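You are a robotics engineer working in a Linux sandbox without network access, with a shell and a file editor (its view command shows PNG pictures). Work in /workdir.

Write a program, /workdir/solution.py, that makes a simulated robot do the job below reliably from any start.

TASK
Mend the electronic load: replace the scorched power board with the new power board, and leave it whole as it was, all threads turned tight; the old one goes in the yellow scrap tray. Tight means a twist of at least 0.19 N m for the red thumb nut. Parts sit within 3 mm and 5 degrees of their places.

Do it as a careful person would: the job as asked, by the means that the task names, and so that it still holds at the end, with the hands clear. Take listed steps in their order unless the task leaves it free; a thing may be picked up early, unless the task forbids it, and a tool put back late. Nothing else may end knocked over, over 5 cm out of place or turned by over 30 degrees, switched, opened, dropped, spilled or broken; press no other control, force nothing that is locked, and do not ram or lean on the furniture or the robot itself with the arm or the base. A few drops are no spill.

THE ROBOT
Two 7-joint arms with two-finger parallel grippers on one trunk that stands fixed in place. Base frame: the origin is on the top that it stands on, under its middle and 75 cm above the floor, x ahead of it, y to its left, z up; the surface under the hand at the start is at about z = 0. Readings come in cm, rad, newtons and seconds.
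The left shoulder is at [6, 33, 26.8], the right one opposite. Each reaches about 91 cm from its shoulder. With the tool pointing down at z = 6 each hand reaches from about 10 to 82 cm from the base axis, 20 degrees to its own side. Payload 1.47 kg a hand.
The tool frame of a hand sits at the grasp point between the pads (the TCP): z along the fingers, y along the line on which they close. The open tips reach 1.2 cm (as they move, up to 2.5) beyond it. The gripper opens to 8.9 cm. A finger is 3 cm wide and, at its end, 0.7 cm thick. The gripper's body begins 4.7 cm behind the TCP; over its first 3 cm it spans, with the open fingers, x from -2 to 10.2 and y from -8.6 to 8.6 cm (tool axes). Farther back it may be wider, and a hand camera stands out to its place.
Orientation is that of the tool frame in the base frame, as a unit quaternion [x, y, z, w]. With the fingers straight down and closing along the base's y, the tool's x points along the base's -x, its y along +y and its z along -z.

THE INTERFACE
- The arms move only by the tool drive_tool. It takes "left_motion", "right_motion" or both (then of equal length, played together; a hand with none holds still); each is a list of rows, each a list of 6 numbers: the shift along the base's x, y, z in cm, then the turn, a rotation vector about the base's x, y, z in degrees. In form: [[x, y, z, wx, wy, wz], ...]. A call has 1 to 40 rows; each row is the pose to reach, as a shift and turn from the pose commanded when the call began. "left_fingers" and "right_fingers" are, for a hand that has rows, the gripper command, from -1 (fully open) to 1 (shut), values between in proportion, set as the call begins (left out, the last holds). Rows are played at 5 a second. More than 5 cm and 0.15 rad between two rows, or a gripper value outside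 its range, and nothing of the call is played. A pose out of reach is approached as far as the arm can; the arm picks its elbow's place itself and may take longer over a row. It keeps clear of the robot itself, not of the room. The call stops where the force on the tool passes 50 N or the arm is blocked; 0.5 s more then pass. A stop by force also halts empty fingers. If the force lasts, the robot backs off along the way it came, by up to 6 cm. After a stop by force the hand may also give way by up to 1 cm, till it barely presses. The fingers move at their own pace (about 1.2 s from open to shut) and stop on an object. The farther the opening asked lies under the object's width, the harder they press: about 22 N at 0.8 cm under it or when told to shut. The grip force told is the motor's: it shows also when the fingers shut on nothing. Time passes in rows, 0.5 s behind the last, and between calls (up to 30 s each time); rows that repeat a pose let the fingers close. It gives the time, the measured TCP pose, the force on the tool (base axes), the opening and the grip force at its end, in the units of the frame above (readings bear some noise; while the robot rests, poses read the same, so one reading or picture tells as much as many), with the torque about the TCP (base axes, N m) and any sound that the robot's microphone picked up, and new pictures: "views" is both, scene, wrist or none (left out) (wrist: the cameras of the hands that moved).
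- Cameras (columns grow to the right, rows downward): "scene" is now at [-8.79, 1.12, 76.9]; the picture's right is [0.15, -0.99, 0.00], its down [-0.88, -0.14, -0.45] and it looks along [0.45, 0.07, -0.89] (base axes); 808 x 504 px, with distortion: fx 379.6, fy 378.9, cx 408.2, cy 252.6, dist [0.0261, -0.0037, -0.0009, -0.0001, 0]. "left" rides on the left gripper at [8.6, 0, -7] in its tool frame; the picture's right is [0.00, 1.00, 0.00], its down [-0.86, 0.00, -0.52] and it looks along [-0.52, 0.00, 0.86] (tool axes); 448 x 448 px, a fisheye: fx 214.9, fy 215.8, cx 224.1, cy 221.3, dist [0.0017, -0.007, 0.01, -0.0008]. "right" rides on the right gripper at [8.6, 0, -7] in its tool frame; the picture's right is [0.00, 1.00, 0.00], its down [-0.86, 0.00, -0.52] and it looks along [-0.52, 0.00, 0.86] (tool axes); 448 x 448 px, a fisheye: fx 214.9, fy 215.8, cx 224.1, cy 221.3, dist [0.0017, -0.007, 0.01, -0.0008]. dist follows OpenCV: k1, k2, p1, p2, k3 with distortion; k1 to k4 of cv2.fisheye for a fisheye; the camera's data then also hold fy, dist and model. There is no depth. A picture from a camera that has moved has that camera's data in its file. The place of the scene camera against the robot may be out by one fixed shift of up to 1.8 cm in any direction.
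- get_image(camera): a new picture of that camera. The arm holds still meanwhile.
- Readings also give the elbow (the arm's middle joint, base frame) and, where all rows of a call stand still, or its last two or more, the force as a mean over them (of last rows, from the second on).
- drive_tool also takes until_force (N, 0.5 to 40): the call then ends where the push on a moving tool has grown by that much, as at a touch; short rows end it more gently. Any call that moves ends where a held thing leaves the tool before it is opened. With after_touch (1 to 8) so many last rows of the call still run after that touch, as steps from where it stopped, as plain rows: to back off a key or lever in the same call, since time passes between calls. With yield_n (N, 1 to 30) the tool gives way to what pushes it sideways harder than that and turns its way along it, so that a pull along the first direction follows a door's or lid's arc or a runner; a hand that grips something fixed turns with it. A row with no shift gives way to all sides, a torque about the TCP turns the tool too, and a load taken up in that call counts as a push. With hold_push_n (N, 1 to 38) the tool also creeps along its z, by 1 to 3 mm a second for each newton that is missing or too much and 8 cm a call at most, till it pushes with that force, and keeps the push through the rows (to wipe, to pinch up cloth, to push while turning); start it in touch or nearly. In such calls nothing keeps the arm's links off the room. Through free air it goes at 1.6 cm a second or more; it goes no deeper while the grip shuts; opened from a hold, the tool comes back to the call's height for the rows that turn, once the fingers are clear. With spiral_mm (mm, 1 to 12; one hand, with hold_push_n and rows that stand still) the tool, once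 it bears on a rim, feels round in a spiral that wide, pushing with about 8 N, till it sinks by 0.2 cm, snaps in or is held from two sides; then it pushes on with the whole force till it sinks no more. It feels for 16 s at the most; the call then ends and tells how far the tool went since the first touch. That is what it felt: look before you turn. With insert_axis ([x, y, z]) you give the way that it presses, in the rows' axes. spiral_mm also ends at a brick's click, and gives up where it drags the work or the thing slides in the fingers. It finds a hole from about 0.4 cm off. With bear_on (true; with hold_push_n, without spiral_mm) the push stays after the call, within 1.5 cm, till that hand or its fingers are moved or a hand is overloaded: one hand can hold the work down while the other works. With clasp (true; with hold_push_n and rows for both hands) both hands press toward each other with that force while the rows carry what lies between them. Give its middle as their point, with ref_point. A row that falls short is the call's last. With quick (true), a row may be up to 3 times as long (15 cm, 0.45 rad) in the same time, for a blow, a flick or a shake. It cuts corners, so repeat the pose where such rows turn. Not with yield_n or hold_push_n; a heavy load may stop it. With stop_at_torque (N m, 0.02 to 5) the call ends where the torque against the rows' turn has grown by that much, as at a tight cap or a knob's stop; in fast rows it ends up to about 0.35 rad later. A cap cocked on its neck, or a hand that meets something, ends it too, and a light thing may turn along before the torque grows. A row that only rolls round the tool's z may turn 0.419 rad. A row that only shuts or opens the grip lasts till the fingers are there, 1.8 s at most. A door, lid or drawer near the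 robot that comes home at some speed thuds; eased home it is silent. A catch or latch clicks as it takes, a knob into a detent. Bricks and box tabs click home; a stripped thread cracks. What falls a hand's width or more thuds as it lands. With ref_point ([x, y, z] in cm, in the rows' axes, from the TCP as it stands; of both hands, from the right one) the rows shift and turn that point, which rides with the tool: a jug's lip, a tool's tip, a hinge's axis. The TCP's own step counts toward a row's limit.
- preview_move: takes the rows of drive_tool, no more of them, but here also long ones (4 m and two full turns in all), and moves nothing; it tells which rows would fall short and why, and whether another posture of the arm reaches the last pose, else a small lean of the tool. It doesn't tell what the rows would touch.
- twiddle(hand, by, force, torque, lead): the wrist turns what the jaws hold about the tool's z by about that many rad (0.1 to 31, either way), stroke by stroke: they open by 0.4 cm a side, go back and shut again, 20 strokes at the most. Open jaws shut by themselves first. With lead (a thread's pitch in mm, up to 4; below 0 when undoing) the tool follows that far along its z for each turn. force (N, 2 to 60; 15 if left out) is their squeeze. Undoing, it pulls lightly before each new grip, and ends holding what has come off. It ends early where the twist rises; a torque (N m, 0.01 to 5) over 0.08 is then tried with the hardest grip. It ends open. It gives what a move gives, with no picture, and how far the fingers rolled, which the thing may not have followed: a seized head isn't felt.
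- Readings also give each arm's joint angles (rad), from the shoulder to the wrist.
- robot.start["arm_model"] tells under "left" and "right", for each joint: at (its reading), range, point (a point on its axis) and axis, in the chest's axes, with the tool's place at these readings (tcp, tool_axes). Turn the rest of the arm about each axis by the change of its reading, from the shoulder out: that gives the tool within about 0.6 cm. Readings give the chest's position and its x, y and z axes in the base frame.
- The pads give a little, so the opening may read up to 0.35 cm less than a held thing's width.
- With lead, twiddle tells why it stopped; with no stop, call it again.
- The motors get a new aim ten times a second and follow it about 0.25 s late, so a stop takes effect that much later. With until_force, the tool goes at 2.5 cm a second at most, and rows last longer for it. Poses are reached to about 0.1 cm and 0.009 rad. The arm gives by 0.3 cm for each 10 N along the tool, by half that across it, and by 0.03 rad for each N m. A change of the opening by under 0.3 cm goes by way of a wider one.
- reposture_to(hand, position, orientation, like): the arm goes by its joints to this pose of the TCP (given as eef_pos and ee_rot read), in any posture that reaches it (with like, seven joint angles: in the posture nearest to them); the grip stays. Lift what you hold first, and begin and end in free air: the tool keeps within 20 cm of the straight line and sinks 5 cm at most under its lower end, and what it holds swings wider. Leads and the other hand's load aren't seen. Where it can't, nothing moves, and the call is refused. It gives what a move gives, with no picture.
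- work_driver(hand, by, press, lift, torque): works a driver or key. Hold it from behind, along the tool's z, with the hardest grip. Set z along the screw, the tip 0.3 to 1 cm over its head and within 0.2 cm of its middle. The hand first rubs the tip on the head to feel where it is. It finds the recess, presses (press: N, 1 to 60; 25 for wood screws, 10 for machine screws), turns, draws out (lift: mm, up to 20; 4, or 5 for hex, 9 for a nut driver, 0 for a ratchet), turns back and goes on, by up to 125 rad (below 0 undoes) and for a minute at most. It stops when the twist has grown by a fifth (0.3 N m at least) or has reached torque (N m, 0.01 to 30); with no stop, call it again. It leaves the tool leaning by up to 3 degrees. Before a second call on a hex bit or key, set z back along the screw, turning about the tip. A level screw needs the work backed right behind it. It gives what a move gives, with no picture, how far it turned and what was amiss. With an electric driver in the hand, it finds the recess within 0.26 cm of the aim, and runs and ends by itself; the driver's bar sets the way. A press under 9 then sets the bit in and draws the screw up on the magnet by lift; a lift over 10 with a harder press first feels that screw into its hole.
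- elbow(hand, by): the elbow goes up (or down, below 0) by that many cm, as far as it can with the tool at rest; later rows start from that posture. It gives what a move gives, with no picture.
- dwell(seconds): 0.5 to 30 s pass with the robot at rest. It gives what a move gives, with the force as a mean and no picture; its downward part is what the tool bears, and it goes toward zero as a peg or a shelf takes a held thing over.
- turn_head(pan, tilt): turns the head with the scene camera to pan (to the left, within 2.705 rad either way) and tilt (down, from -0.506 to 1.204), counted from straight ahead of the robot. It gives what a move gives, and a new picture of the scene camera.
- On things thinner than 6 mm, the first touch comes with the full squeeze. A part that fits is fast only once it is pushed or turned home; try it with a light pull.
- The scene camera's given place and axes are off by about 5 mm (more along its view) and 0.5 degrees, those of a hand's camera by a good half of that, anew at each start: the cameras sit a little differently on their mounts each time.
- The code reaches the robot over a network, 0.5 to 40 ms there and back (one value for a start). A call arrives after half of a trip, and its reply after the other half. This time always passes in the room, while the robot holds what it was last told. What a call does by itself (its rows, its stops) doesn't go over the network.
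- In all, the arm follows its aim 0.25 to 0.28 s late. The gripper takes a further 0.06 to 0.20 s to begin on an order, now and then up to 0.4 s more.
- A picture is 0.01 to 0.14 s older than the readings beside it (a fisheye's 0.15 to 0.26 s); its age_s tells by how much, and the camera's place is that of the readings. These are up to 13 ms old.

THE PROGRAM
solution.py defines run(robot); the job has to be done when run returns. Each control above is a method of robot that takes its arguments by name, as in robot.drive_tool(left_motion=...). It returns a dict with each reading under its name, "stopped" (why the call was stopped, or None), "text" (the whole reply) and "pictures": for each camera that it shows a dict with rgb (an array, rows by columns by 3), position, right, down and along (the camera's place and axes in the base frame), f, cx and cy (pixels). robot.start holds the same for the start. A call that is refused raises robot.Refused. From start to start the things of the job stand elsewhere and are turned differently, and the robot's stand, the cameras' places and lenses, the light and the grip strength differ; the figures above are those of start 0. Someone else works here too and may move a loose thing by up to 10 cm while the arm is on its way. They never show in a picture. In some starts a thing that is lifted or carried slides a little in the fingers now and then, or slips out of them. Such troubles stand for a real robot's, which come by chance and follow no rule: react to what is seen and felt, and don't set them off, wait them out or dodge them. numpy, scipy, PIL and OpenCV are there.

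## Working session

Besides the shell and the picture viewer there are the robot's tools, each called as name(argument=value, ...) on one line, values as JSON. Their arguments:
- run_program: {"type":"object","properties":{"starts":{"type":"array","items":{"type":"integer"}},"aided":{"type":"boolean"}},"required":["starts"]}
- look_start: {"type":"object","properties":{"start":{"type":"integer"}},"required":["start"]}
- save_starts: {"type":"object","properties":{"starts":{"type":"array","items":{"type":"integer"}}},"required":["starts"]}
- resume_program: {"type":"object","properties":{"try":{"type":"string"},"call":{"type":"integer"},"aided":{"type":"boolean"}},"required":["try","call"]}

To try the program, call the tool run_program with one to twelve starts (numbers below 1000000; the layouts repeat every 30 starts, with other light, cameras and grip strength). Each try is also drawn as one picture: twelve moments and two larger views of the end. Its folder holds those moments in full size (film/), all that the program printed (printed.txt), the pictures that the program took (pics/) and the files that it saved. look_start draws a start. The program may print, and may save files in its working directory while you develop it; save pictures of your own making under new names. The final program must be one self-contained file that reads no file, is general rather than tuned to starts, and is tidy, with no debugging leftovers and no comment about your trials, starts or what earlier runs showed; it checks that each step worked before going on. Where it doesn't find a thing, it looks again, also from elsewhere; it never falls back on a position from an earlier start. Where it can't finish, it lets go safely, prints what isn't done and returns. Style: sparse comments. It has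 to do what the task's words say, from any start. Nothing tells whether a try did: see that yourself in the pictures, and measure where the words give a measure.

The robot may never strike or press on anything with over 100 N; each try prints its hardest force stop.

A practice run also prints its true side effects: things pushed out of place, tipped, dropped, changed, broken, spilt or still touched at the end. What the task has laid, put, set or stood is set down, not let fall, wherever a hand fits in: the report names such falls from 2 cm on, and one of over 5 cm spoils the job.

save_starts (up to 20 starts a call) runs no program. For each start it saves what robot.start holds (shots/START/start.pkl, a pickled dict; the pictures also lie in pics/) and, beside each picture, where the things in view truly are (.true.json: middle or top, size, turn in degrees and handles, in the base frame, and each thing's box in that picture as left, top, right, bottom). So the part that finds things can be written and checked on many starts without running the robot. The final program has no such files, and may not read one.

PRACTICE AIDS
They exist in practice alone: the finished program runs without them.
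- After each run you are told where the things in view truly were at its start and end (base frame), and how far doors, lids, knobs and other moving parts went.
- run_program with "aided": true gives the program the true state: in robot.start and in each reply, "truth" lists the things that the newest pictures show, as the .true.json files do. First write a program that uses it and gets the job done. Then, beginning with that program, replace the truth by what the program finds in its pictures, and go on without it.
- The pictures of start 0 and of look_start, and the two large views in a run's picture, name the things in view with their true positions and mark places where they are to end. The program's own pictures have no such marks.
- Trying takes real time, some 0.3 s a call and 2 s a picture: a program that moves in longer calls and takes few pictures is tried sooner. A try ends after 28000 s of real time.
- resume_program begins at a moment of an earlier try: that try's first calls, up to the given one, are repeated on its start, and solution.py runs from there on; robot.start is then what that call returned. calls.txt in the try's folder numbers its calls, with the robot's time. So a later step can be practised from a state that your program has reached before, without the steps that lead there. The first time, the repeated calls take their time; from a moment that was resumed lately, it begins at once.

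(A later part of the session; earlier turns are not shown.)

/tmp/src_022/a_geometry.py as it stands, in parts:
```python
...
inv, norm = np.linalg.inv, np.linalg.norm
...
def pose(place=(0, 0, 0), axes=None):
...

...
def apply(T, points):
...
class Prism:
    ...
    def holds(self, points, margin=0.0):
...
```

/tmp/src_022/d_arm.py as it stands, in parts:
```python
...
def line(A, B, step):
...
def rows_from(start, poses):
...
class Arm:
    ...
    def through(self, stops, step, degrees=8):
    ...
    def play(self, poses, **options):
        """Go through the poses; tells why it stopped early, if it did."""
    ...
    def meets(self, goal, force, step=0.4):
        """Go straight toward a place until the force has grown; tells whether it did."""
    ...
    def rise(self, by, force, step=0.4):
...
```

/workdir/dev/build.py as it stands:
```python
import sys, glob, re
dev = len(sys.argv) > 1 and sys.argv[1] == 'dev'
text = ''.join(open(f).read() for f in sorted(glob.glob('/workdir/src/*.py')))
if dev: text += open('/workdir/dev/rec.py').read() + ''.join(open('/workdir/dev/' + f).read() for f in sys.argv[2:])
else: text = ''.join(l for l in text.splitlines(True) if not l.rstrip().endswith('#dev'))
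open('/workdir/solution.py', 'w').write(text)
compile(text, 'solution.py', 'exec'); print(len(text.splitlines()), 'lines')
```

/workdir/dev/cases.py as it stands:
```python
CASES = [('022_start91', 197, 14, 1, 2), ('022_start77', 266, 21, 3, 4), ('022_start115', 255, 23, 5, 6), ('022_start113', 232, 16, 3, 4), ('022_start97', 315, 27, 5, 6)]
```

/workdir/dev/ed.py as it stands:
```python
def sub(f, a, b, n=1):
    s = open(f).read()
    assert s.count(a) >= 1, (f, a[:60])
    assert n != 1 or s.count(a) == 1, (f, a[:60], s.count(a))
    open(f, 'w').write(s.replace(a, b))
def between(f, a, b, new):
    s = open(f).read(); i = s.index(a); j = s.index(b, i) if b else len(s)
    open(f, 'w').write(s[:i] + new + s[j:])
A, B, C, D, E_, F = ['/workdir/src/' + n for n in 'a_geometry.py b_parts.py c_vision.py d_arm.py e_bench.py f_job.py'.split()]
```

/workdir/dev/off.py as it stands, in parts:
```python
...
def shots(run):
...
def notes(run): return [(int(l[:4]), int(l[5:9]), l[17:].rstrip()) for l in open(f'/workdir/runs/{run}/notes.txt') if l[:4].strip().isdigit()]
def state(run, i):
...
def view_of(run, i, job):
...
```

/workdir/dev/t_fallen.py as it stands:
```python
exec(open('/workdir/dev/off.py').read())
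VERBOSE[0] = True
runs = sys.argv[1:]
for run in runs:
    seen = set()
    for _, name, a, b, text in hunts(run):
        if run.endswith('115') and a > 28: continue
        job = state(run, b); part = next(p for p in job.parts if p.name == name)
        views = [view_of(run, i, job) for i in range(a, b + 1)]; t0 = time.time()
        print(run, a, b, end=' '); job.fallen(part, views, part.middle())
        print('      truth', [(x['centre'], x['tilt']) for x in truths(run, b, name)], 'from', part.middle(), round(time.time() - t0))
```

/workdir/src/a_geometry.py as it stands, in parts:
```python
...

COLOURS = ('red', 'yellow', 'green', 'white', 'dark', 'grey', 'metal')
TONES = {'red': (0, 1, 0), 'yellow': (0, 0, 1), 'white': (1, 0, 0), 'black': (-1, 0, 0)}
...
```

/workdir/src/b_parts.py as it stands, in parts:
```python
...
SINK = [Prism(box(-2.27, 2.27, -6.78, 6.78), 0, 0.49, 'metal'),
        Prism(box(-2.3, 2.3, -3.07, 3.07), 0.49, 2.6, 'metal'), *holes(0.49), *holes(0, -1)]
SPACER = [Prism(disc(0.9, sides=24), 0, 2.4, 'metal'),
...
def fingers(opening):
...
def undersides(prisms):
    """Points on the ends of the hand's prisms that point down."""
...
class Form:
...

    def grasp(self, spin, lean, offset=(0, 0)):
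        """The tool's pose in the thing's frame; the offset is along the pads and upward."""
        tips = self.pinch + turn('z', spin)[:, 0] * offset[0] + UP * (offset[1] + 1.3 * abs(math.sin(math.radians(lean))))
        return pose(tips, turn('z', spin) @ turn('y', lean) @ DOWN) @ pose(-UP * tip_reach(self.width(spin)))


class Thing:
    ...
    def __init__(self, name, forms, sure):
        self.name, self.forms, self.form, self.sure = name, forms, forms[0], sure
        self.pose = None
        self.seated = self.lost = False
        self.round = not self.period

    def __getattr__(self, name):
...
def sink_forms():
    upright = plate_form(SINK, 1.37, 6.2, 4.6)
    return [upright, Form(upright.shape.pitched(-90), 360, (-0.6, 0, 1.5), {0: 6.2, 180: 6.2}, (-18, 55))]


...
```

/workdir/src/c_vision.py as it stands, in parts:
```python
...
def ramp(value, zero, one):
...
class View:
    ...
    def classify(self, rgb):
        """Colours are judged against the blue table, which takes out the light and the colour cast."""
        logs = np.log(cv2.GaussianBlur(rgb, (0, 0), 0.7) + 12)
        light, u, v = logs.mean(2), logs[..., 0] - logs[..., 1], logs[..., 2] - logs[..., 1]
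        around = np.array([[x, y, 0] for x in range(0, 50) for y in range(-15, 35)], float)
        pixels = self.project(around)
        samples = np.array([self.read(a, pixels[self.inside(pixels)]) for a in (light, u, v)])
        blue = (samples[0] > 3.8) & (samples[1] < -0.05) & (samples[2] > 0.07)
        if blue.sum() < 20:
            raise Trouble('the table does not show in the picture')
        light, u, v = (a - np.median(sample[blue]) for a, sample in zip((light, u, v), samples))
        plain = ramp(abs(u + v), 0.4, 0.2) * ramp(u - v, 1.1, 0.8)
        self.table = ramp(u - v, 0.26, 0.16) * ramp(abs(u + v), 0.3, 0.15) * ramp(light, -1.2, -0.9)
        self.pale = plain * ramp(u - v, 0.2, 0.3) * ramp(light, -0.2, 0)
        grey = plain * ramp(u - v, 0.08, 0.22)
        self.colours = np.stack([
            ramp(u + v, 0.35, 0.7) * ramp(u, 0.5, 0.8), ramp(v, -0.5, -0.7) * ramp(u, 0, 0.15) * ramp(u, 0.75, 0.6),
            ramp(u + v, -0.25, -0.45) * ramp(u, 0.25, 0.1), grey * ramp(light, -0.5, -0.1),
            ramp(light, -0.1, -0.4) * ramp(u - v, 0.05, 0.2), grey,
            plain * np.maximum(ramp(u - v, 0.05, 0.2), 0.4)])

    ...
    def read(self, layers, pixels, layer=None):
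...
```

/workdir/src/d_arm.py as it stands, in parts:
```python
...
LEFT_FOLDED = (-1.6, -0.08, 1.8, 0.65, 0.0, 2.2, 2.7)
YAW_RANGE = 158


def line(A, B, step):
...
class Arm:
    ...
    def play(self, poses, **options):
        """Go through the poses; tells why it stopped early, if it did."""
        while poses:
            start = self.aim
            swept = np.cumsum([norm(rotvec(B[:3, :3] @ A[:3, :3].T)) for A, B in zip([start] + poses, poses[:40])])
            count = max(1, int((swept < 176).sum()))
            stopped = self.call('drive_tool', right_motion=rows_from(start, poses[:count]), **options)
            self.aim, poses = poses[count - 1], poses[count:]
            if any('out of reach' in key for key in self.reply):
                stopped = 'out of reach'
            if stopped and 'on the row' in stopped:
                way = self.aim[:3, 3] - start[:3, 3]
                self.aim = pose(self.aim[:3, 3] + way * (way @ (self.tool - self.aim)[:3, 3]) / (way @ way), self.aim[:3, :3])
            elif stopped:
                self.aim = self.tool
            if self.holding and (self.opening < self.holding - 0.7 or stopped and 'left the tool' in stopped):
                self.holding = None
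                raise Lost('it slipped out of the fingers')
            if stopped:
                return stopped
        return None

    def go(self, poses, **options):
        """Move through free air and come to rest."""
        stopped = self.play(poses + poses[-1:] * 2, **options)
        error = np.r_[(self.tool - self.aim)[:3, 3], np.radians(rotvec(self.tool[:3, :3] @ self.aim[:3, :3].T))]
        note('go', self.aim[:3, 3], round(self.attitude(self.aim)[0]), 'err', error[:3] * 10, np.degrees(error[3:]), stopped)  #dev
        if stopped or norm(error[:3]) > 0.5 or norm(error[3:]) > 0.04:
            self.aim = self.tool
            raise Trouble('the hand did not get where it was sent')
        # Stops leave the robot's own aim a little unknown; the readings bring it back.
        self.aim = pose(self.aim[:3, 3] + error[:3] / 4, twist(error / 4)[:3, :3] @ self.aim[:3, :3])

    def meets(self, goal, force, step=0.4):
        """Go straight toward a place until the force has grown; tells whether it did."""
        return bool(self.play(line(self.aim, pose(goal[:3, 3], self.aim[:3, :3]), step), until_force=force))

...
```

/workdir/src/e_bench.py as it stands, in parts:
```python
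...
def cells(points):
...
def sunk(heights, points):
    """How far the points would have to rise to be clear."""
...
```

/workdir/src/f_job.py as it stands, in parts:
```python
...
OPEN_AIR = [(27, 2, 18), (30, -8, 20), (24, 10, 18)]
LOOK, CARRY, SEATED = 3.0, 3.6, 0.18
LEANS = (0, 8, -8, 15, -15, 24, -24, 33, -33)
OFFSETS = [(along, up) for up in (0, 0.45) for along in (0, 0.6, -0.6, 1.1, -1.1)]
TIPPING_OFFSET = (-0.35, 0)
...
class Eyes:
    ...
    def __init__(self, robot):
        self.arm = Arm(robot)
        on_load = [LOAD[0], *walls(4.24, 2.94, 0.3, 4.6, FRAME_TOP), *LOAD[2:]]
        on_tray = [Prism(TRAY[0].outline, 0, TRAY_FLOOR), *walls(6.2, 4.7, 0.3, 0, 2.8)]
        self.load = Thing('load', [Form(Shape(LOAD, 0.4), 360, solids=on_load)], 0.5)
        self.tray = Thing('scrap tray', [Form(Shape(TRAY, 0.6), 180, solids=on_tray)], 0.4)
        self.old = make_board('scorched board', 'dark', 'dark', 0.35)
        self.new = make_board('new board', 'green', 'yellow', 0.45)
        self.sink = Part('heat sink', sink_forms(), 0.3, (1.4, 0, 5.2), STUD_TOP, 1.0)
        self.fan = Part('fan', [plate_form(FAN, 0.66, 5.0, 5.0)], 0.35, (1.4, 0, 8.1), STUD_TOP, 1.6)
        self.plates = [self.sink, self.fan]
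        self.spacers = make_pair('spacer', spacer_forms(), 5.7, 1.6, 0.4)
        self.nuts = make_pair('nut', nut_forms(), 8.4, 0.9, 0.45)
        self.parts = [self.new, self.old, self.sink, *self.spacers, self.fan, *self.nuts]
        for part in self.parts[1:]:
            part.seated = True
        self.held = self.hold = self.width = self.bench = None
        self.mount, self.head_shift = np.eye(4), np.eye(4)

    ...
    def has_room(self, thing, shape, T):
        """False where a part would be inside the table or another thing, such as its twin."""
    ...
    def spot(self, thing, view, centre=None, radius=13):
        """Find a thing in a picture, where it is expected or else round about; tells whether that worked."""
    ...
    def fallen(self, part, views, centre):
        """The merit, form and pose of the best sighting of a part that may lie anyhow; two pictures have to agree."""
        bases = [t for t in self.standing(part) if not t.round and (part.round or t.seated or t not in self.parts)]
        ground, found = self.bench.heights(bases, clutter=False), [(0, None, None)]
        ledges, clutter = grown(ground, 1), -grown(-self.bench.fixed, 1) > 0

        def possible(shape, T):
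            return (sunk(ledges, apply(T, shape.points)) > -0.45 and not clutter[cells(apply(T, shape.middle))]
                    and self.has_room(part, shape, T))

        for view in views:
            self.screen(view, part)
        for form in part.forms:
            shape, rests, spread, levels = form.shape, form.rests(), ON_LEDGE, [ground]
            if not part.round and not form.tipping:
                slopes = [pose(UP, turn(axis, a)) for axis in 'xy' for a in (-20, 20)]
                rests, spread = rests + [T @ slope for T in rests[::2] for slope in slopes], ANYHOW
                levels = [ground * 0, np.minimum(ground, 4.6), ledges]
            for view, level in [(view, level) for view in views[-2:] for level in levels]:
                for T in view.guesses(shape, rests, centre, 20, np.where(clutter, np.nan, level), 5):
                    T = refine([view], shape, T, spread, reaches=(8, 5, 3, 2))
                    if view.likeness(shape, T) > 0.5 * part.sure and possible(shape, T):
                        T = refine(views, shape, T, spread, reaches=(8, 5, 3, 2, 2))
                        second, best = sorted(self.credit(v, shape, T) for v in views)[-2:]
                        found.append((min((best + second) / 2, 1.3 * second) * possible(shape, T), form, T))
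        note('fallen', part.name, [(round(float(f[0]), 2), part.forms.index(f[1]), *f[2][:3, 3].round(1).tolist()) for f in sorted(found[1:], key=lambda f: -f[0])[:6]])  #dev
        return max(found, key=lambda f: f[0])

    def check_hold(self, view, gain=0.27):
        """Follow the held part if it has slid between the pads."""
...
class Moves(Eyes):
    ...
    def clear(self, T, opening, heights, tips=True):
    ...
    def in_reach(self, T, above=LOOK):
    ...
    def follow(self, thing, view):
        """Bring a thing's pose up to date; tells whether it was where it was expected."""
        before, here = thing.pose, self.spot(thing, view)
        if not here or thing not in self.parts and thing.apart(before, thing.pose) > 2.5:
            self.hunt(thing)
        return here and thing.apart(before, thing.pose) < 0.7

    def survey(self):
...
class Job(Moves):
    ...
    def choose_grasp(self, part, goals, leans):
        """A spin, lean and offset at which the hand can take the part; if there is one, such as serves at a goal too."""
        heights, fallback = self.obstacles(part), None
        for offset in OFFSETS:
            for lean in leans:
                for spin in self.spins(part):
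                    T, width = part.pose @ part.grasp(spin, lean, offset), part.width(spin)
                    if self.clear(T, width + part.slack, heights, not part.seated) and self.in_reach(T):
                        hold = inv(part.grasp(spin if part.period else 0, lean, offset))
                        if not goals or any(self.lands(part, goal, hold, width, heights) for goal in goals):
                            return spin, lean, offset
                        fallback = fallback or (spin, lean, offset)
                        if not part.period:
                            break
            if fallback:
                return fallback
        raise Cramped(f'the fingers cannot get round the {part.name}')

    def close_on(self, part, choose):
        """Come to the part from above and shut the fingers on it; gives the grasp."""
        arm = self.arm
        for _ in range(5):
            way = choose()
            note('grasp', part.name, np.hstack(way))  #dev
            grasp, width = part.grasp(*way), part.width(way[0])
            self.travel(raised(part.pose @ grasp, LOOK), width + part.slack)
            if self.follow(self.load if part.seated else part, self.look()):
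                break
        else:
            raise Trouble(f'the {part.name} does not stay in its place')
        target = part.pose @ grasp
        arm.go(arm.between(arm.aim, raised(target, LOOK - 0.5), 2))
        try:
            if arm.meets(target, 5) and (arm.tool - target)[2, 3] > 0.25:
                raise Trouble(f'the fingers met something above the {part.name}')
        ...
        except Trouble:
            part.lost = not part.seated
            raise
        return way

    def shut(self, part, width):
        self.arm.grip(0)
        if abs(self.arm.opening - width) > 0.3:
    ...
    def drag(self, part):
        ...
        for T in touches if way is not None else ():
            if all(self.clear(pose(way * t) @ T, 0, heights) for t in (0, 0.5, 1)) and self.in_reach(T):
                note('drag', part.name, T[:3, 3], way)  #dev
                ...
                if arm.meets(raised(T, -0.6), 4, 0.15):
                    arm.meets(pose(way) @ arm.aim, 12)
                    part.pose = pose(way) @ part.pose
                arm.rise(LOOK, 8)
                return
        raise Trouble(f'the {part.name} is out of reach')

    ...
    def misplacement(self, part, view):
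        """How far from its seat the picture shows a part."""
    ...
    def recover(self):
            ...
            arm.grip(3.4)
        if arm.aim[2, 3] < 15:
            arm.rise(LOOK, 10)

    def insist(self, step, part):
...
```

```bash
cd /workdir; cat > /tmp/e.py <<'EOF'
exec(open('/workdir/dev/ed.py').read())
sub(A, "COLOURS = ('red', 'yellow', 'green', 'white', 'dark', 'grey', 'metal')", "COLOURS = ('red', 'yellow', 'green', 'white', 'dark', 'grey', 'metal', 'ribbed')") if "COLOURS = (" in open(A).read() else sub(B, "'grey', 'metal')", "'grey', 'metal', 'ribbed')")
f = A if 'SINK = ' in open(A).read() else B
sub(f, "0.49, 2.6, 'metal')", "0.49, 2.6, 'ribbed')")
sub(C, '''        self.colours = np.stack([''', '''        metal = plain * np.maximum(ramp(u - v, 0.05, 0.2), 0.4)
        grain = cv2.medianBlur(np.uint8(255 * ramp(abs(light - cv2.GaussianBlur(light, (0, 0), 3)), 0.03, 0.14)), 11) / 255
        self.colours = np.stack([''')
sub(C, '''ramp(u - v, 0.05, 0.2), grey,
            plain * np.maximum(ramp(u - v, 0.05, 0.2), 0.4)])''', '''ramp(u - v, 0.05, 0.2), grey, metal, plain * grain])''')
sub(B, "360, (-0.6, 0, 1.5)", "360, (-0.95, 0, 1.5)")
sub(B, '''        self.seated = self.lost = False
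''', '''        self.seated = self.lost = False
        self.doubted = []
''')
sub(D, '''            self.aim, poses = poses[count - 1], poses[count:]
            if any('out of reach' in key for key in self.reply):
                stopped = 'out of reach'
            if stopped and 'on the row' in stopped:
''', '''            self.aim, played, poses = poses[count - 1], [start] + poses[:count], poses[count:]
            short = [text for key, text in self.reply.items() if 'out of reach' in key]
            if short:
                stopped = OUT_OF_REACH
                self.back_off(played[:int(re.search(r'\\d+', short[0])[0])])
            elif stopped and 'on the row' in stopped:
''')
sub(D, '''    def go(self, poses''', '''    def back_off(self, poses):
        """Return through the last poses that were reached, since from the limit few ways lead on."""
        self.aim = self.tool
        self.call('drive_tool', right_motion=rows_from(self.aim, self.through(poses[::-1][:4], 3)[1:]))
        self.aim = self.tool

    def go(self, poses''')
sub(D, "YAW_RANGE = 158\n", "YAW_RANGE = 158\nOUT_OF_REACH = 'out of reach'\n")
sub(D, '''until the force has grown; tells whether it did."""
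        return bool(self.play(line(self.aim, pose(goal[:3, 3], self.aim[:3, :3]), step), until_force=force))''', '''until the force has grown; tells why it stopped early, if it did."""
        return self.play(line(self.aim, pose(goal[:3, 3], self.aim[:3, :3]), step), until_force=force)''')
sub(F, '''        if arm.aim[2, 3] < 15:
            arm.rise(LOOK, 10)
''', '''        if arm.aim[2, 3] < 15 and arm.rise(LOOK, 10) == OUT_OF_REACH:
            away = OPEN_AIR[1] - arm.aim[:3, 3]
            arm.meets(pose(3 * away / norm(away)) @ arm.aim, 6)
            arm.rise(LOOK, 10)
''')
sub(F, '''for t in (0, 0.5, 1)) and self.in_reach(T):''', '''for t in (0, 0.5, 1)) and all(map(self.in_reach, (T, pose(way) @ T))):''')
sub(F, '''                    arm.meets(pose(way) @ arm.aim, 12)
                    part.pose = pose(way) @ part.pose
                arm.rise(LOOK, 8)
                return
''', '''                    arm.play([arm.aim] * 3 + line(arm.aim, pose(way) @ arm.aim, 0.4), hold_push_n=5)
                    arm.aim, part.pose = arm.tool, pose(way) @ part.pose
                arm.rise(LOOK + 1, 15)
                arm.aim = arm.tool
                return
''')
sub(F, "OFFSETS = [(along, up) for up in (0, 0.45)", "OFFSETS = [(along, up) for up in (0, 0.55)")
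sub(F, '''                    if self.clear(T, width + part.slack, heights, not part.seated) and self.in_reach(T):
''', '''                    if part.tipping and part in self.plates and (lean > 0 or offset[0] > 0 or spin):
                        continue
                    if self.clear(T, width + part.slack, heights, not part.seated) and self.in_reach(T):
''')
sub(F, '''        def possible(shape, T):
            return (sunk(ledges, apply(T, shape.points)) > -0.45 and not clutter[cells(apply(T, shape.middle))]
                    and self.has_room(part, shape, T))
''', '''        def chance(shape, T):
            middle = apply(T, shape.middle)
            borne = sunk(ledges, apply(T, shape.points)) > -0.45 and not clutter[cells(middle)]
            return (borne and self.has_room(part, shape, T)) * 0.7 ** sum(norm(middle - p) < 2.5 for p in part.doubted)
''')
sub(F, "and possible(shape, T):", "and chance(shape, T):")
sub(F, "* possible(shape, T), form", "* chance(shape, T), form")
sub(F, '''        before, here = thing.pose, self.spot(thing, view)
        if not here or''', '''        before, here = thing.pose, self.spot(thing, view)
        if not here and before[2, 3] > 0.25:
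            thing.lost = True
            thing.doubted.append(thing.middle())
        if not here or''')
sub(F, '''            part.lost = not part.seated
            raise
        return way
''', '''            part.lost = not part.seated
            part.doubted.append(part.middle())
            raise
        part.doubted.clear()
        return way
''')
EOF
python3 /tmp/e.py; grep -n "ribbed" src/*.py; sed -i "s/return \[upright, Form(upright.shape.pitched(-90), 360, (-0.95, 0, 1.5), {0: 6.2, 180: 6.2}/return [upright, Form(upright.shape.pitched(-90), 360, (-0.95, 0, 1.5), {0: 6.2, 180: 6.2}/" src/b_parts.py
cat > dev/t_sink.py <<'EOF'
exec(open('/workdir/dev/off.py').read())
for run in ['016_start37', '016_start42', '016_start45', '016_start47', '016_start53', '022_start80', '022_start90', '022_start100', '022_start94', '022_start101']:
    sh = shots(run); job = state(run, 8); row = []
    for call, i, text in notes(run):
        if not (text.startswith('spot heat sink') or text.startswith('seat heat sink') or text.startswith('hold heat sink')): continue
        st = sh[i][2]['state']
        for t in (job.load, job.tray, *job.parts):
            e = st['poses'][t.name]; t.pose, t.seated = e[:2]; t.lost = len(e) > 2 and (e[3] or e[2] > 0)
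        job.held = next((p for p in job.parts if p.name == st['held']), None); job.hold = st['hold']; job.arm.reply = sh[i][3]
        v = view_of(run, i, job); out = []; note = lambda *a: out.append(a)
        if text.startswith('spot'): job.spot(job.sink, v); row.append((text[15:20], round(float(out[0][2][0]), 2), round(float(out[0][2].max()), 2)))
        elif text.startswith('seat'): job.misplacement(job.sink, v); row.append(('seat', text[15:20], float(out[0][2])))
        else: job.check_hold(v); row.append(('hold', text[15:26], str(out[0][2])))
    print(run, row)
EOF
export OMP_NUM_THREADS=1 OPENBLAS_NUM_THREADS=1; python3 dev/t_sink.py | tr -d "'" & python3 dev/t_fallen.py 022_start{97,115} 2>&1 | cut -c1-200 > /tmp/f1.txt; wait; cat /tmp/f1.txt
```

```text
src/a_geometry.py:131:COLOURS = ('red', 'yellow', 'green', 'white', 'dark', 'grey', 'metal', 'ribbed')
src/b_parts.py:33:        Prism(box(-2.3, 2.3, -3.07, 3.07), 0.49, 2.6, 'ribbed'), *holes(0.49), *holes(0, -1)]
016_start37 [(hold, [0.53 0.58], [0.69 0.74]), ([0.61, 0.78, 0.78), ([0.5 , 0.67, 0.67), (hold, [0.57 0.59], [0.66 0.67]), (seat, 0.47 , 0.56)]
016_start42 [(hold, [0.53 0.55], [0.65 0.66]), ([0.57, 0.73, 0.73), ([0.51, 0.66, 0.66), (hold, [0.54 0.55], [0.62 0.64]), (seat, 0.47 , 0.58)]
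016_start45 [(hold, [0.47 0.48], [0.55 0.56]), ([0.47, 0.63, 0.63), ([0.5 , 0.66, 0.66), (hold, [0.6  0.61], [0.65 0.67]), (seat, 0.41 , 0.5)]
016_start47 [(hold, [0.45 0.46], [0.58 0.59]), ([0.5 , 0.69, 0.69), ([0.47, 0.63, 0.63), (hold, [0.31 0.46], [0.4  0.61]), (seat, 0.47 , 0.57)]
016_start53 [(hold, [0.46 0.47], [0.6  0.61]), ([0.49, 0.65, 0.65), ([0.49, 0.66, 0.66), (hold, [0.56 0.57], [0.64 0.64]), (hold, [0.54 0.57], [0.6  0.63]), (seat, 0.58 , 0.65)]
022_start80 [(hold, [0.65 0.67], [0.72 0.73]), ([0.79, 0.88, 0.88), ([0.61, 0.76, 0.76), (hold, [0.41 0.39], [0.52 0.5 ]), (seat, 0.3 [, 0.38)]
022_start90 [(hold, [0.53 0.59], [0.58 0.63]), ([0.6], 0.72, 0.72), ([0.59, 0.7, 0.7), (hold, [0.31 0.63], [0.31 0.64]), (seat, 0.48 , 0.51)]
022_start100 [(hold, [0.47 0.52], [0.58 0.63]), ([0.49, 0.65, 0.65), ([0.44, 0.57, 0.57), ([0.5 , 0.65, 0.65), (hold, [0.65 0.65], [0.71 0.71]), (seat, 0.5 [, 0.57)]
022_start94 [(hold, [0.37 0.44], [0.43 0.51]), ([0.42, 0.52, 0.52), ([0.47, 0.58, 0.58), (hold, [0.32 0.55], [0.32 0.57]), (seat, 0.41 , 0.47)]
022_start101 [(hold, [0.65 0.68], [0.7  0.73]), ([0.72, 0.79, 0.79), ([0.71, 0.8, 0.8), (hold, [0.74 0.76], [0.76 0.78]), (seat, 0.51 , 0.63)]
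022_start97 24 25 fallen heat sink [(0.61, 0, 31.5, 26.3, 5.1), (0.61, 0, 31.5, 26.3, 5.1), (0.61, 0, 31.5, 26.3, 5.1), (0.61, 0, 31.5, 26.3, 5.1), (0.61, 0, 31.5, 26.3, 5.1), (0.61, 0, 31.5, 26.3, 5.
      truth [([31.3, 26.3, 6.5], 2)] from [31.99 25.24 11.52] 9
022_start97 27 28 fallen heat sink [(0.68, 1, 32.6, 16.4, -0.0), (0.68, 1, 32.6, 16.4, -0.0), (0.68, 1, 32.6, 16.4, -0.0), (0.68, 1, 32.6, 16.4, -0.0), (0.39, 0, 32.5, 11.4, 2.4), (0.36, 0, 34.3, 10.1
      truth [([32.6, 16.3, 2.3], 90)] from [31.24 20.92 11.5 ] 9
022_start115 23 24 fallen heat sink [(0.09, 1, 34.9, 0.7, -0.0)]
      truth [([24.6, 18.5, 2.3], 90)] from [30.06 18.4   8.74] 8
022_start115 27 28 fallen heat sink [(0.5, 1, 24.6, 18.5, -0.0), (0.5, 1, 24.6, 18.5, 0.0), (0.5, 1, 24.6, 18.5, 0.0), (0.38, 1, 24.6, 19.3, -0.0), (0.38, 0, 30.4, 18.2, 4.8), (0.35, 1, 25.8, 18.4, -0
      truth [([24.6, 18.5, 2.3], 90)] from [14.05  9.74  1.3 ] 9
```

```bash
cd /workdir; cat > /tmp/e.py <<'EOF'
exec(open('/workdir/dev/ed.py').read())
sub(F, '''                    if part.tipping and part in self.plates and (lean > 0 or offset[0] > 0 or spin):
                        continue
''', '''                    if part.tipping and part.in_way(inv(part.pose) @ T, width + part.slack):
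                        continue
''')
sub(B, '''    def grasp(self, spin''', '''    def in_way(self, tool, opening):
        points = apply(tool, undersides(fingers(opening)))
        return any(solid.holds(points, 0.1).any() for solid in self.solids)

    def grasp(self, spin''')
sub(F, "sink_forms(), 0.3,", "sink_forms(), 0.36,")
EOF
python3 /tmp/e.py; python3 dev/build.py dev; python3 dev/mock.py 016_start47 fall | tail -3; python3 dev/build.py dev cases.py resume.py
```

```text
1785 lines
heat sink: it slipped out of the fingers
The load is mended.
016_start47 clock 990 calls 707 cpu 7
1812 lines
```

resume_program(try="022_start115", call=256, aided=true)

```text
start 115: the program ran to its end; ended at 496 s after 67 calls; force stops 0; side effects: none; picture: runs/026_start115/film.png
truly, at the start (base frame, cm): new power board middle [22.3, 4.2, 0.9], turned -81.0 degrees; heat sink middle [37.4, 19.0, 6.5], turned -90.0 degrees; cooling fan middle [37.4, 19.0, 9.0], turned -90.0 degrees; red thumb nut middle [37.4, 24.6, 9.4], turned -90.0 degrees; red thumb nut middle [37.4, 13.4, 9.4], turned -90.0 degrees; scorched power board middle [36.0, 19.0, 5.5], turned -90.0 degrees; scrap top [43.0, 4.0, 0.4], turned -90.0 degrees; orange cube relay middle [40.5, -8.9, 2.9], turned -90.0 degrees; round buzzer middle [45.5, -8.9, 1.9], turned -90.0 degrees; yellow scrap tray middle [43.0, 4.0, 1.4], turned -90.0 degrees; purple driver module middle [45.5, -14.1, 2.1], turned -90.0 degrees; red driver module middle [35.5, -8.9, 2.1], turned -90.0 degrees; three-way terminal middle [40.5, -14.1, 2.1], turned -90.0 degrees; blue cube relay middle [30.5, -8.9, 2.9], turned -90.0 degrees; electronic load middle [36.0, 19.0, 4.6], turned -90.0 degrees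; four-way terminal middle [35.5, -14.1, 2.1], turned -90.0 degrees
truly, at the end (base frame, cm): new power board middle [22.3, 4.2, 0.9], turned -81.0 degrees; heat sink middle [25.0, 18.0, 1.3], turned -90.0 degrees; cooling fan middle [14.0, 10.0, 0.9], turned -135.0 degrees; white spacer middle [26.0, -1.9, 1.2], turned -90.0 degrees; white spacer middle [19.9, -3.0, 1.2], turned 0.0 degrees; red thumb nut middle [31.1, 6.0, 1.0], turned 29.0 degrees; red thumb nut middle [29.9, 2.8, 1.0], turned 33.0 degrees; scorched power board middle [35.9, 19.0, 5.5], turned -90.0 degrees; scrap top [43.0, 4.0, 0.4], turned -90.0 degrees; blue cube relay middle [30.5, -8.9, 2.9], turned -90.0 degrees; blue cube relay middle [25.5, -8.9, 2.9], turned -90.0 degrees; yellow flat fuse middle [30.5, -14.1, 2.1], turned -90.0 degrees; red driver module middle [35.5, -8.9, 2.1], turned -90.0 degrees; two-way terminal middle [25.5, -14.1, 2.1], turned -90.0 degrees; four-way terminal middle [35.5, -14.1, 2.1], turned -90.0 degrees; orange cube relay middle [40.5, -8.9, 2.9], turned -90.0 degrees
The load is mended.
```

resume_program(try="022_start77", call=269, aided=true)

```text
start 77: the program ran to its end; ended at 590 s after 273 calls; force stops 0; side effects: none; picture: runs/027_start77/film.png
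truly, at the start (base frame, cm): new power board middle [3.3, 17.0, 0.9], turned -131.0 degrees; heat sink middle [27.4, 19.0, 6.5], turned -90.0 degrees; cooling fan middle [27.4, 19.0, 9.0], turned -90.0 degrees; white spacer middle [27.4, 24.6, 6.9], turned -90.0 degrees; red thumb nut middle [27.4, 24.6, 9.4], turned -90.0 degrees; red thumb nut middle [27.4, 13.4, 9.4], turned -90.0 degrees; scorched power board middle [26.0, 19.0, 5.5], turned -90.0 degrees; scrap top [33.0, 4.0, 0.4], turned -90.0 degrees; electronic load leaflet middle [57.8, 16.2, 13.3], turned -91.0 degrees; yellow scrap tray middle [33.0, 4.0, 1.4], turned -90.0 degrees; orange cube relay middle [30.5, -8.9, 2.9], turned -90.0 degrees; round buzzer middle [35.5, -8.9, 1.9], turned -90.0 degrees; electronic load middle [26.0, 19.0, 4.6], turned -90.0 degrees; red driver module middle [25.5, -8.9, 2.1], turned -90.0 degrees; purple driver module middle [35.5, -14.1, 2.1], turned -90.0 degrees; three-way terminal middle [30.5, -14.1, 2.1], turned -90.0 degrees
truly, at the end (base frame, cm): 
The load is mended.
```

```bash
cd /workdir; for r in 026_start115 027_start77; do echo == $r; grep -v " go \[\|travel" runs/$r/notes.txt | cut -c1-190 | head -50; done
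```

```text
== 026_start115
   0   -1  378.1 spot load [0.82 0.69 0.69 0.43 0.82 0.45] [35.84 19.07 -0.  ] 0.3 False
   0   -1  378.1 spot scrap tray [0.66 0.86 0.86 0.66 0.66 0.86] [43.8   4.35  0.  ] 0.0 False
   0   -1  378.1 spot new board [0.91 0.92 0.92 0.44 0.36 0.33] [23.04  4.52  0.  ] 9.3 False
   0   -1  378.1 STEP take off the heat sink
   0   -1  378.1 hunt heat sink
   4   -1  382.3 TRUE [(LOST,heatsink,([24.6,18.5,2.3]),-4,90)]
   8    0  385.8 TRUE [(LOST,heatsink,([24.6,18.5,2.3]),-4,90)]
   8    1  385.8 fallen heat sink [(0.33, 0, 16.8, 12.8, 0.8), (0.33, 0, 16.8, 12.8, 0.8), (0.33, 0, 16.8, 12.8, 0.8), (0.0, 1, 24.5, 17.0, -0.0), (0.0, 1, 24.4, 15.5, -0.0)]
  12    1  398.2 TRUE [(LOST,heatsink,([24.6,18.5,2.3]),-4,90)]
  12    2  398.2 fallen heat sink [(0.46, 1, 24.4, 15.5, -0.0), (0.0, 1, 24.5, 17.0, -0.0), (0.0, 1, 24.6, 18.5, -0.0), (0.0, 1, 24.6, 18.5, -0.0), (0.0, 1, 24.7, 19.7, -0.0), (0.0, 1, 24.5,
  16    2  410.4 TRUE [(LOST,heatsink,([24.6,18.5,2.3]),-4,90)]
  16    3  410.4 fallen heat sink [(0.68, 1, 24.6, 18.5, -0.0), (0.68, 1, 24.6, 18.5, -0.0), (0.68, 1, 24.6, 18.5, -0.0), (0.51, 1, 24.5, 16.8, -0.0), (0.49, 1, 24.8, 18.5, 0.0), (0.48, 1, 2
  18    3  410.4 grasp heat sink [  0.   -18.    -0.35   0.  ]
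  24    3  430.9 TRUE [(off,heatsink,([-0.01,-0.01,0.]),0,90)]
  24    4  430.9 spot heat sink [0.62] [24.6  18.51  0.  ] -3.8 0.02
  37    4  449.5 hunt heat sink
  41    4  452.7 TRUE [(LOST,heatsink,([23.6,18.6,1.3]),0,0)]
  46    5  459.6 TRUE [(LOST,heatsink,([23.6,18.6,1.3]),0,0)]
  46    6  459.6 fallen heat sink [(0.86, 0, 23.6, 18.6, -0.2), (0.86, 0, 23.6, 18.6, -0.2), (0.86, 0, 23.6, 18.6, -0.2), (0.86, 0, 23.6, 18.6, -0.2), (0.86, 0, 23.6, 18.6, -0.2), (0.86, 0, 
  47    6  459.6 grasp heat sink [0 0 0 0]
  50    7  473.8 spot heat sink [0.67] [23.58 18.61  0.  ] -4.4 0.08
  58    7  481.6 TRUE [(HELD,heatsink,([0.03,0.04,-0.02]),1,0,0)]
  58    8  481.6 hold heat sink [0.61 0.62] [ 0.06 -0.01 -0.02] [0.04 0.31 0.03]
  58    8  481.6 vacant 870 0.0
  60    8  486.3 lower heat sink True -0.01 [ 0.37 -0.27]
  64    9  490.1 spot heat sink [0.68] [25.03 17.97  0.  ] -0.7 0.09
== 027_start77
   0   -1  375.4 spot load [0.72 0.56 0.56 0.71 0.72 0.56] [25.26 19.24 -0.  ] 0.2 False
   0   -1  375.4 spot scrap tray [0.67 0.83 0.83 0.83 0.83 0.83] [33.19  4.77  0.  ] 0.1 False
   0   -1  375.4 spot new board [0.91 0.91 0.91 0.11 0.12 0.31] [ 3.45 17.7   0.  ] -40.7 False
   0   -1  375.4 STEP take off the left spacer
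   0   -1  375.4 hunt left spacer
   5   -1  380.2 TRUE [(LOST,leftspacer,([23.8,23.7,5.4]),0,90)]
  10    0  387.2 TRUE [(LOST,leftspacer,([23.8,23.7,5.4]),0,90)]
  10    1  387.2 fallen left spacer [(0.6, 1, 23.7, 23.7, 4.5), (0.59, 1, 23.7, 23.7, 4.5), (0.24, 1, 25.5, 20.7, 7.8), (0.24, 1, 25.7, 19.8, 7.8), (0.23, 0, 25.1, 14.8, 5.7), (0.2, 1, 21.7,
  82    1  387.2 drag left spacer [23.01 22.44  8.99] [-1.77  1.77  0.  ]
  86    1  400.6 hunt left spacer
  92    1  409.2 TRUE [(LOST,leftspacer,([23.8,23.6,5.4]),0,90)]
  98    2  416.2 TRUE [(LOST,leftspacer,([23.8,23.6,5.4]),0,90)]
  98    3  416.2 fallen left spacer [(0.46, 1, 23.8, 23.6, 4.5), (0.45, 1, 23.8, 23.6, 4.5), (0.28, 0, 27.8, 12.3, 4.5), (0.28, 0, 27.8, 12.3, 4.5), (0.27, 1, 21.7, 13.2, 4.5), (0.21, 1, 21.
 102    3  420.8 TRUE [(LOST,leftspacer,([23.8,23.6,5.4]),0,90)]
 102    4  420.8 fallen left spacer [(0.49, 1, 23.7, 23.6, 4.5), (0.49, 1, 23.7, 23.6, 4.5), (0.28, 1, 28.1, 17.5, 7.8), (0.28, 1, 26.5, 18.0, 7.8), (0.27, 1, 28.2, 19.8, 7.8), (0.27, 1, 26.
 106    4  424.8 TRUE [(LOST,leftspacer,([23.8,23.6,5.4]),0,90)]
 106    5  424.8 fallen left spacer [(0.5, 1, 23.7, 23.7, 4.6), (0.5, 1, 23.7, 23.7, 4.6), (0.45, 1, 28.3, 17.5, 7.8), (0.44, 1, 28.3, 17.6, 7.8), (0.44, 1, 28.3, 18.7, 7.8), (0.4, 0, 26.6, 
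 112    5  439.6 TRUE [(LOST,leftspacer,([23.8,23.6,5.4]),0,90)]
 112    6  439.6 fallen left spacer [(0.54, 1, 23.7, 23.7, 4.5), (0.54, 1, 23.7, 23.7, 4.5), (0.45, 1, 28.3, 18.7, 7.8), (0.41, 1, 28.3, 17.6, 7.8), (0.39, 1, 28.3, 17.8, 7.8), (0.37, 0, 26.
 116    6  444.5 TRUE [(LOST,leftspacer,([23.8,23.6,5.4]),0,90)]
 120    7  449.2 TRUE [(LOST,leftspacer,([23.8,23.6,5.4]),0,90)]
 120    8  449.2 fallen left spacer [(0.18, 0, 9.0, -9.8, 1.8), (0.17, 1, 18.0, -18.6, 0.0), (0.17, 1, 25.0, 17.0, 7.8), (0.15, 1, 17.7, -19.5, -0.0), (0.09, 0, 18.1, -18.5, -0.0), (0.09, 0,
 125    8  455.2 TRUE [(LOST,leftspacer,([23.8,23.6,5.4]),0,90)]
 131    9  463.4 TRUE [(LOST,leftspacer,([23.8,23.6,5.4]),0,90)]
 131   10  463.4 fallen left spacer [(0.62, 1, 23.7, 23.6, 4.5), (0.62, 1, 23.7, 23.6, 4.5), (0.33, 1, 26.4, 18.4, 7.8), (0.27, 1, 26.4, 21.2, 7.8), (0.13, 0, 28.2, 21.3, 7.8), (0.08, 1, 28.
 176   10  463.4 drag left spacer [23.56 23.34  8.98] [-2.17  1.25  0.  ]
 181   10  479.4 hunt left spacer
 188   10  488.0 TRUE [(LOST,leftspacer,([23.2,24.3,5.4]),0,90)]
 194   11  495.0 TRUE [(LOST,leftspacer,([23.2,24.3,5.4]),0,90)]
 194   12  495.0 fallen left spacer [(0.61, 1, 23.1, 24.3, 4.5), (0.61, 1, 23.1, 24.3, 4.5), (0.34, 1, 25.6, 14.6, 5.7), (0.25, 1, 21.6, 15.3, 4.5), (0.24, 0, 22.9, 24.0, 4.5), (0.08, 1, 21.
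 199   12  495.0 grasp left spacer [90.    0.    0.    0.55]
 204   12  502.4 TRUE [(off,leftspacer,([0.06,-0.01,-0.04]),0,90)]
 204   13  502.4 spot left spacer [0.95] [23.12 24.34  4.54] 85.2 0.03
 215   13  518.0 TRUE [(HELD,leftspacer,([0.02,-0.04,0.02]),0,90,0)]
 215   14  518.0 hold left spacer [0.13 0.7 ] [-0.1   0.    0.24] [-0.01 -1.06  0.02]
 215   14  518.0 vacant 275 0.0
 217   14  523.4 lower left spacer True -0.31 [0.22 0.14]
 221   14  527.6 TRUE [(off,leftspacer,([-0.1,0.,-0.1]),0,90)]
 221   15  527.6 spot left spacer [1.] [18.8   6.03 -0.  ] -80.4 0.21
 223   15  527.6 grasp left spacer [  0.   -18.    -0.35   0.  ]
 228   15  533.0 TRUE [(off,leftspacer,([0.1,-0.03,-0.1]),0,90)]
 228   16  533.0 spot left spacer [0.76] [18.83  6.09 -0.  ] -80.5 0.07
 241   16  551.3 hunt left spacer
 245   16  555.4 TRUE [(LOST,leftspacer,([18.9,5.6,1.2]),0,180)]
 249   17  559.0 TRUE [(LOST,leftspacer,([18.9,5.6,1.2]),0,180)]
 249   18  559.0 fallen left spacer [(0.69, 0, 18.8, 5.7, 0.0), (0.44, 1, 25.6, 17.1, 7.8), (0.39, 1, 25.2, 16.4, 7.8), (0.32, 0, 26.6, 15.2, 5.7), (0.21, 0, 28.5, 12.1, 4.5), (0.2, 0, 27.0,
 250   18  559.0 grasp left spacer [300   0   0   0]
 255   18  565.8 TRUE [(off,leftspacer,([0.07,-0.07,0.]),0,180)]
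 255   19  565.8 spot left spacer [0.83] [18.85  5.69  0.  ] 28.5 0.03
 264   19  574.8 TRUE [(HELD,leftspacer,([-0.06,0.04,-0.01]),0,180,0)]
```

```bash
cd /workdir; python3 dev/build.py dev; rm -rf /tmp/src_028; cp -r src /tmp/src_028
```

```text
1785 lines
```

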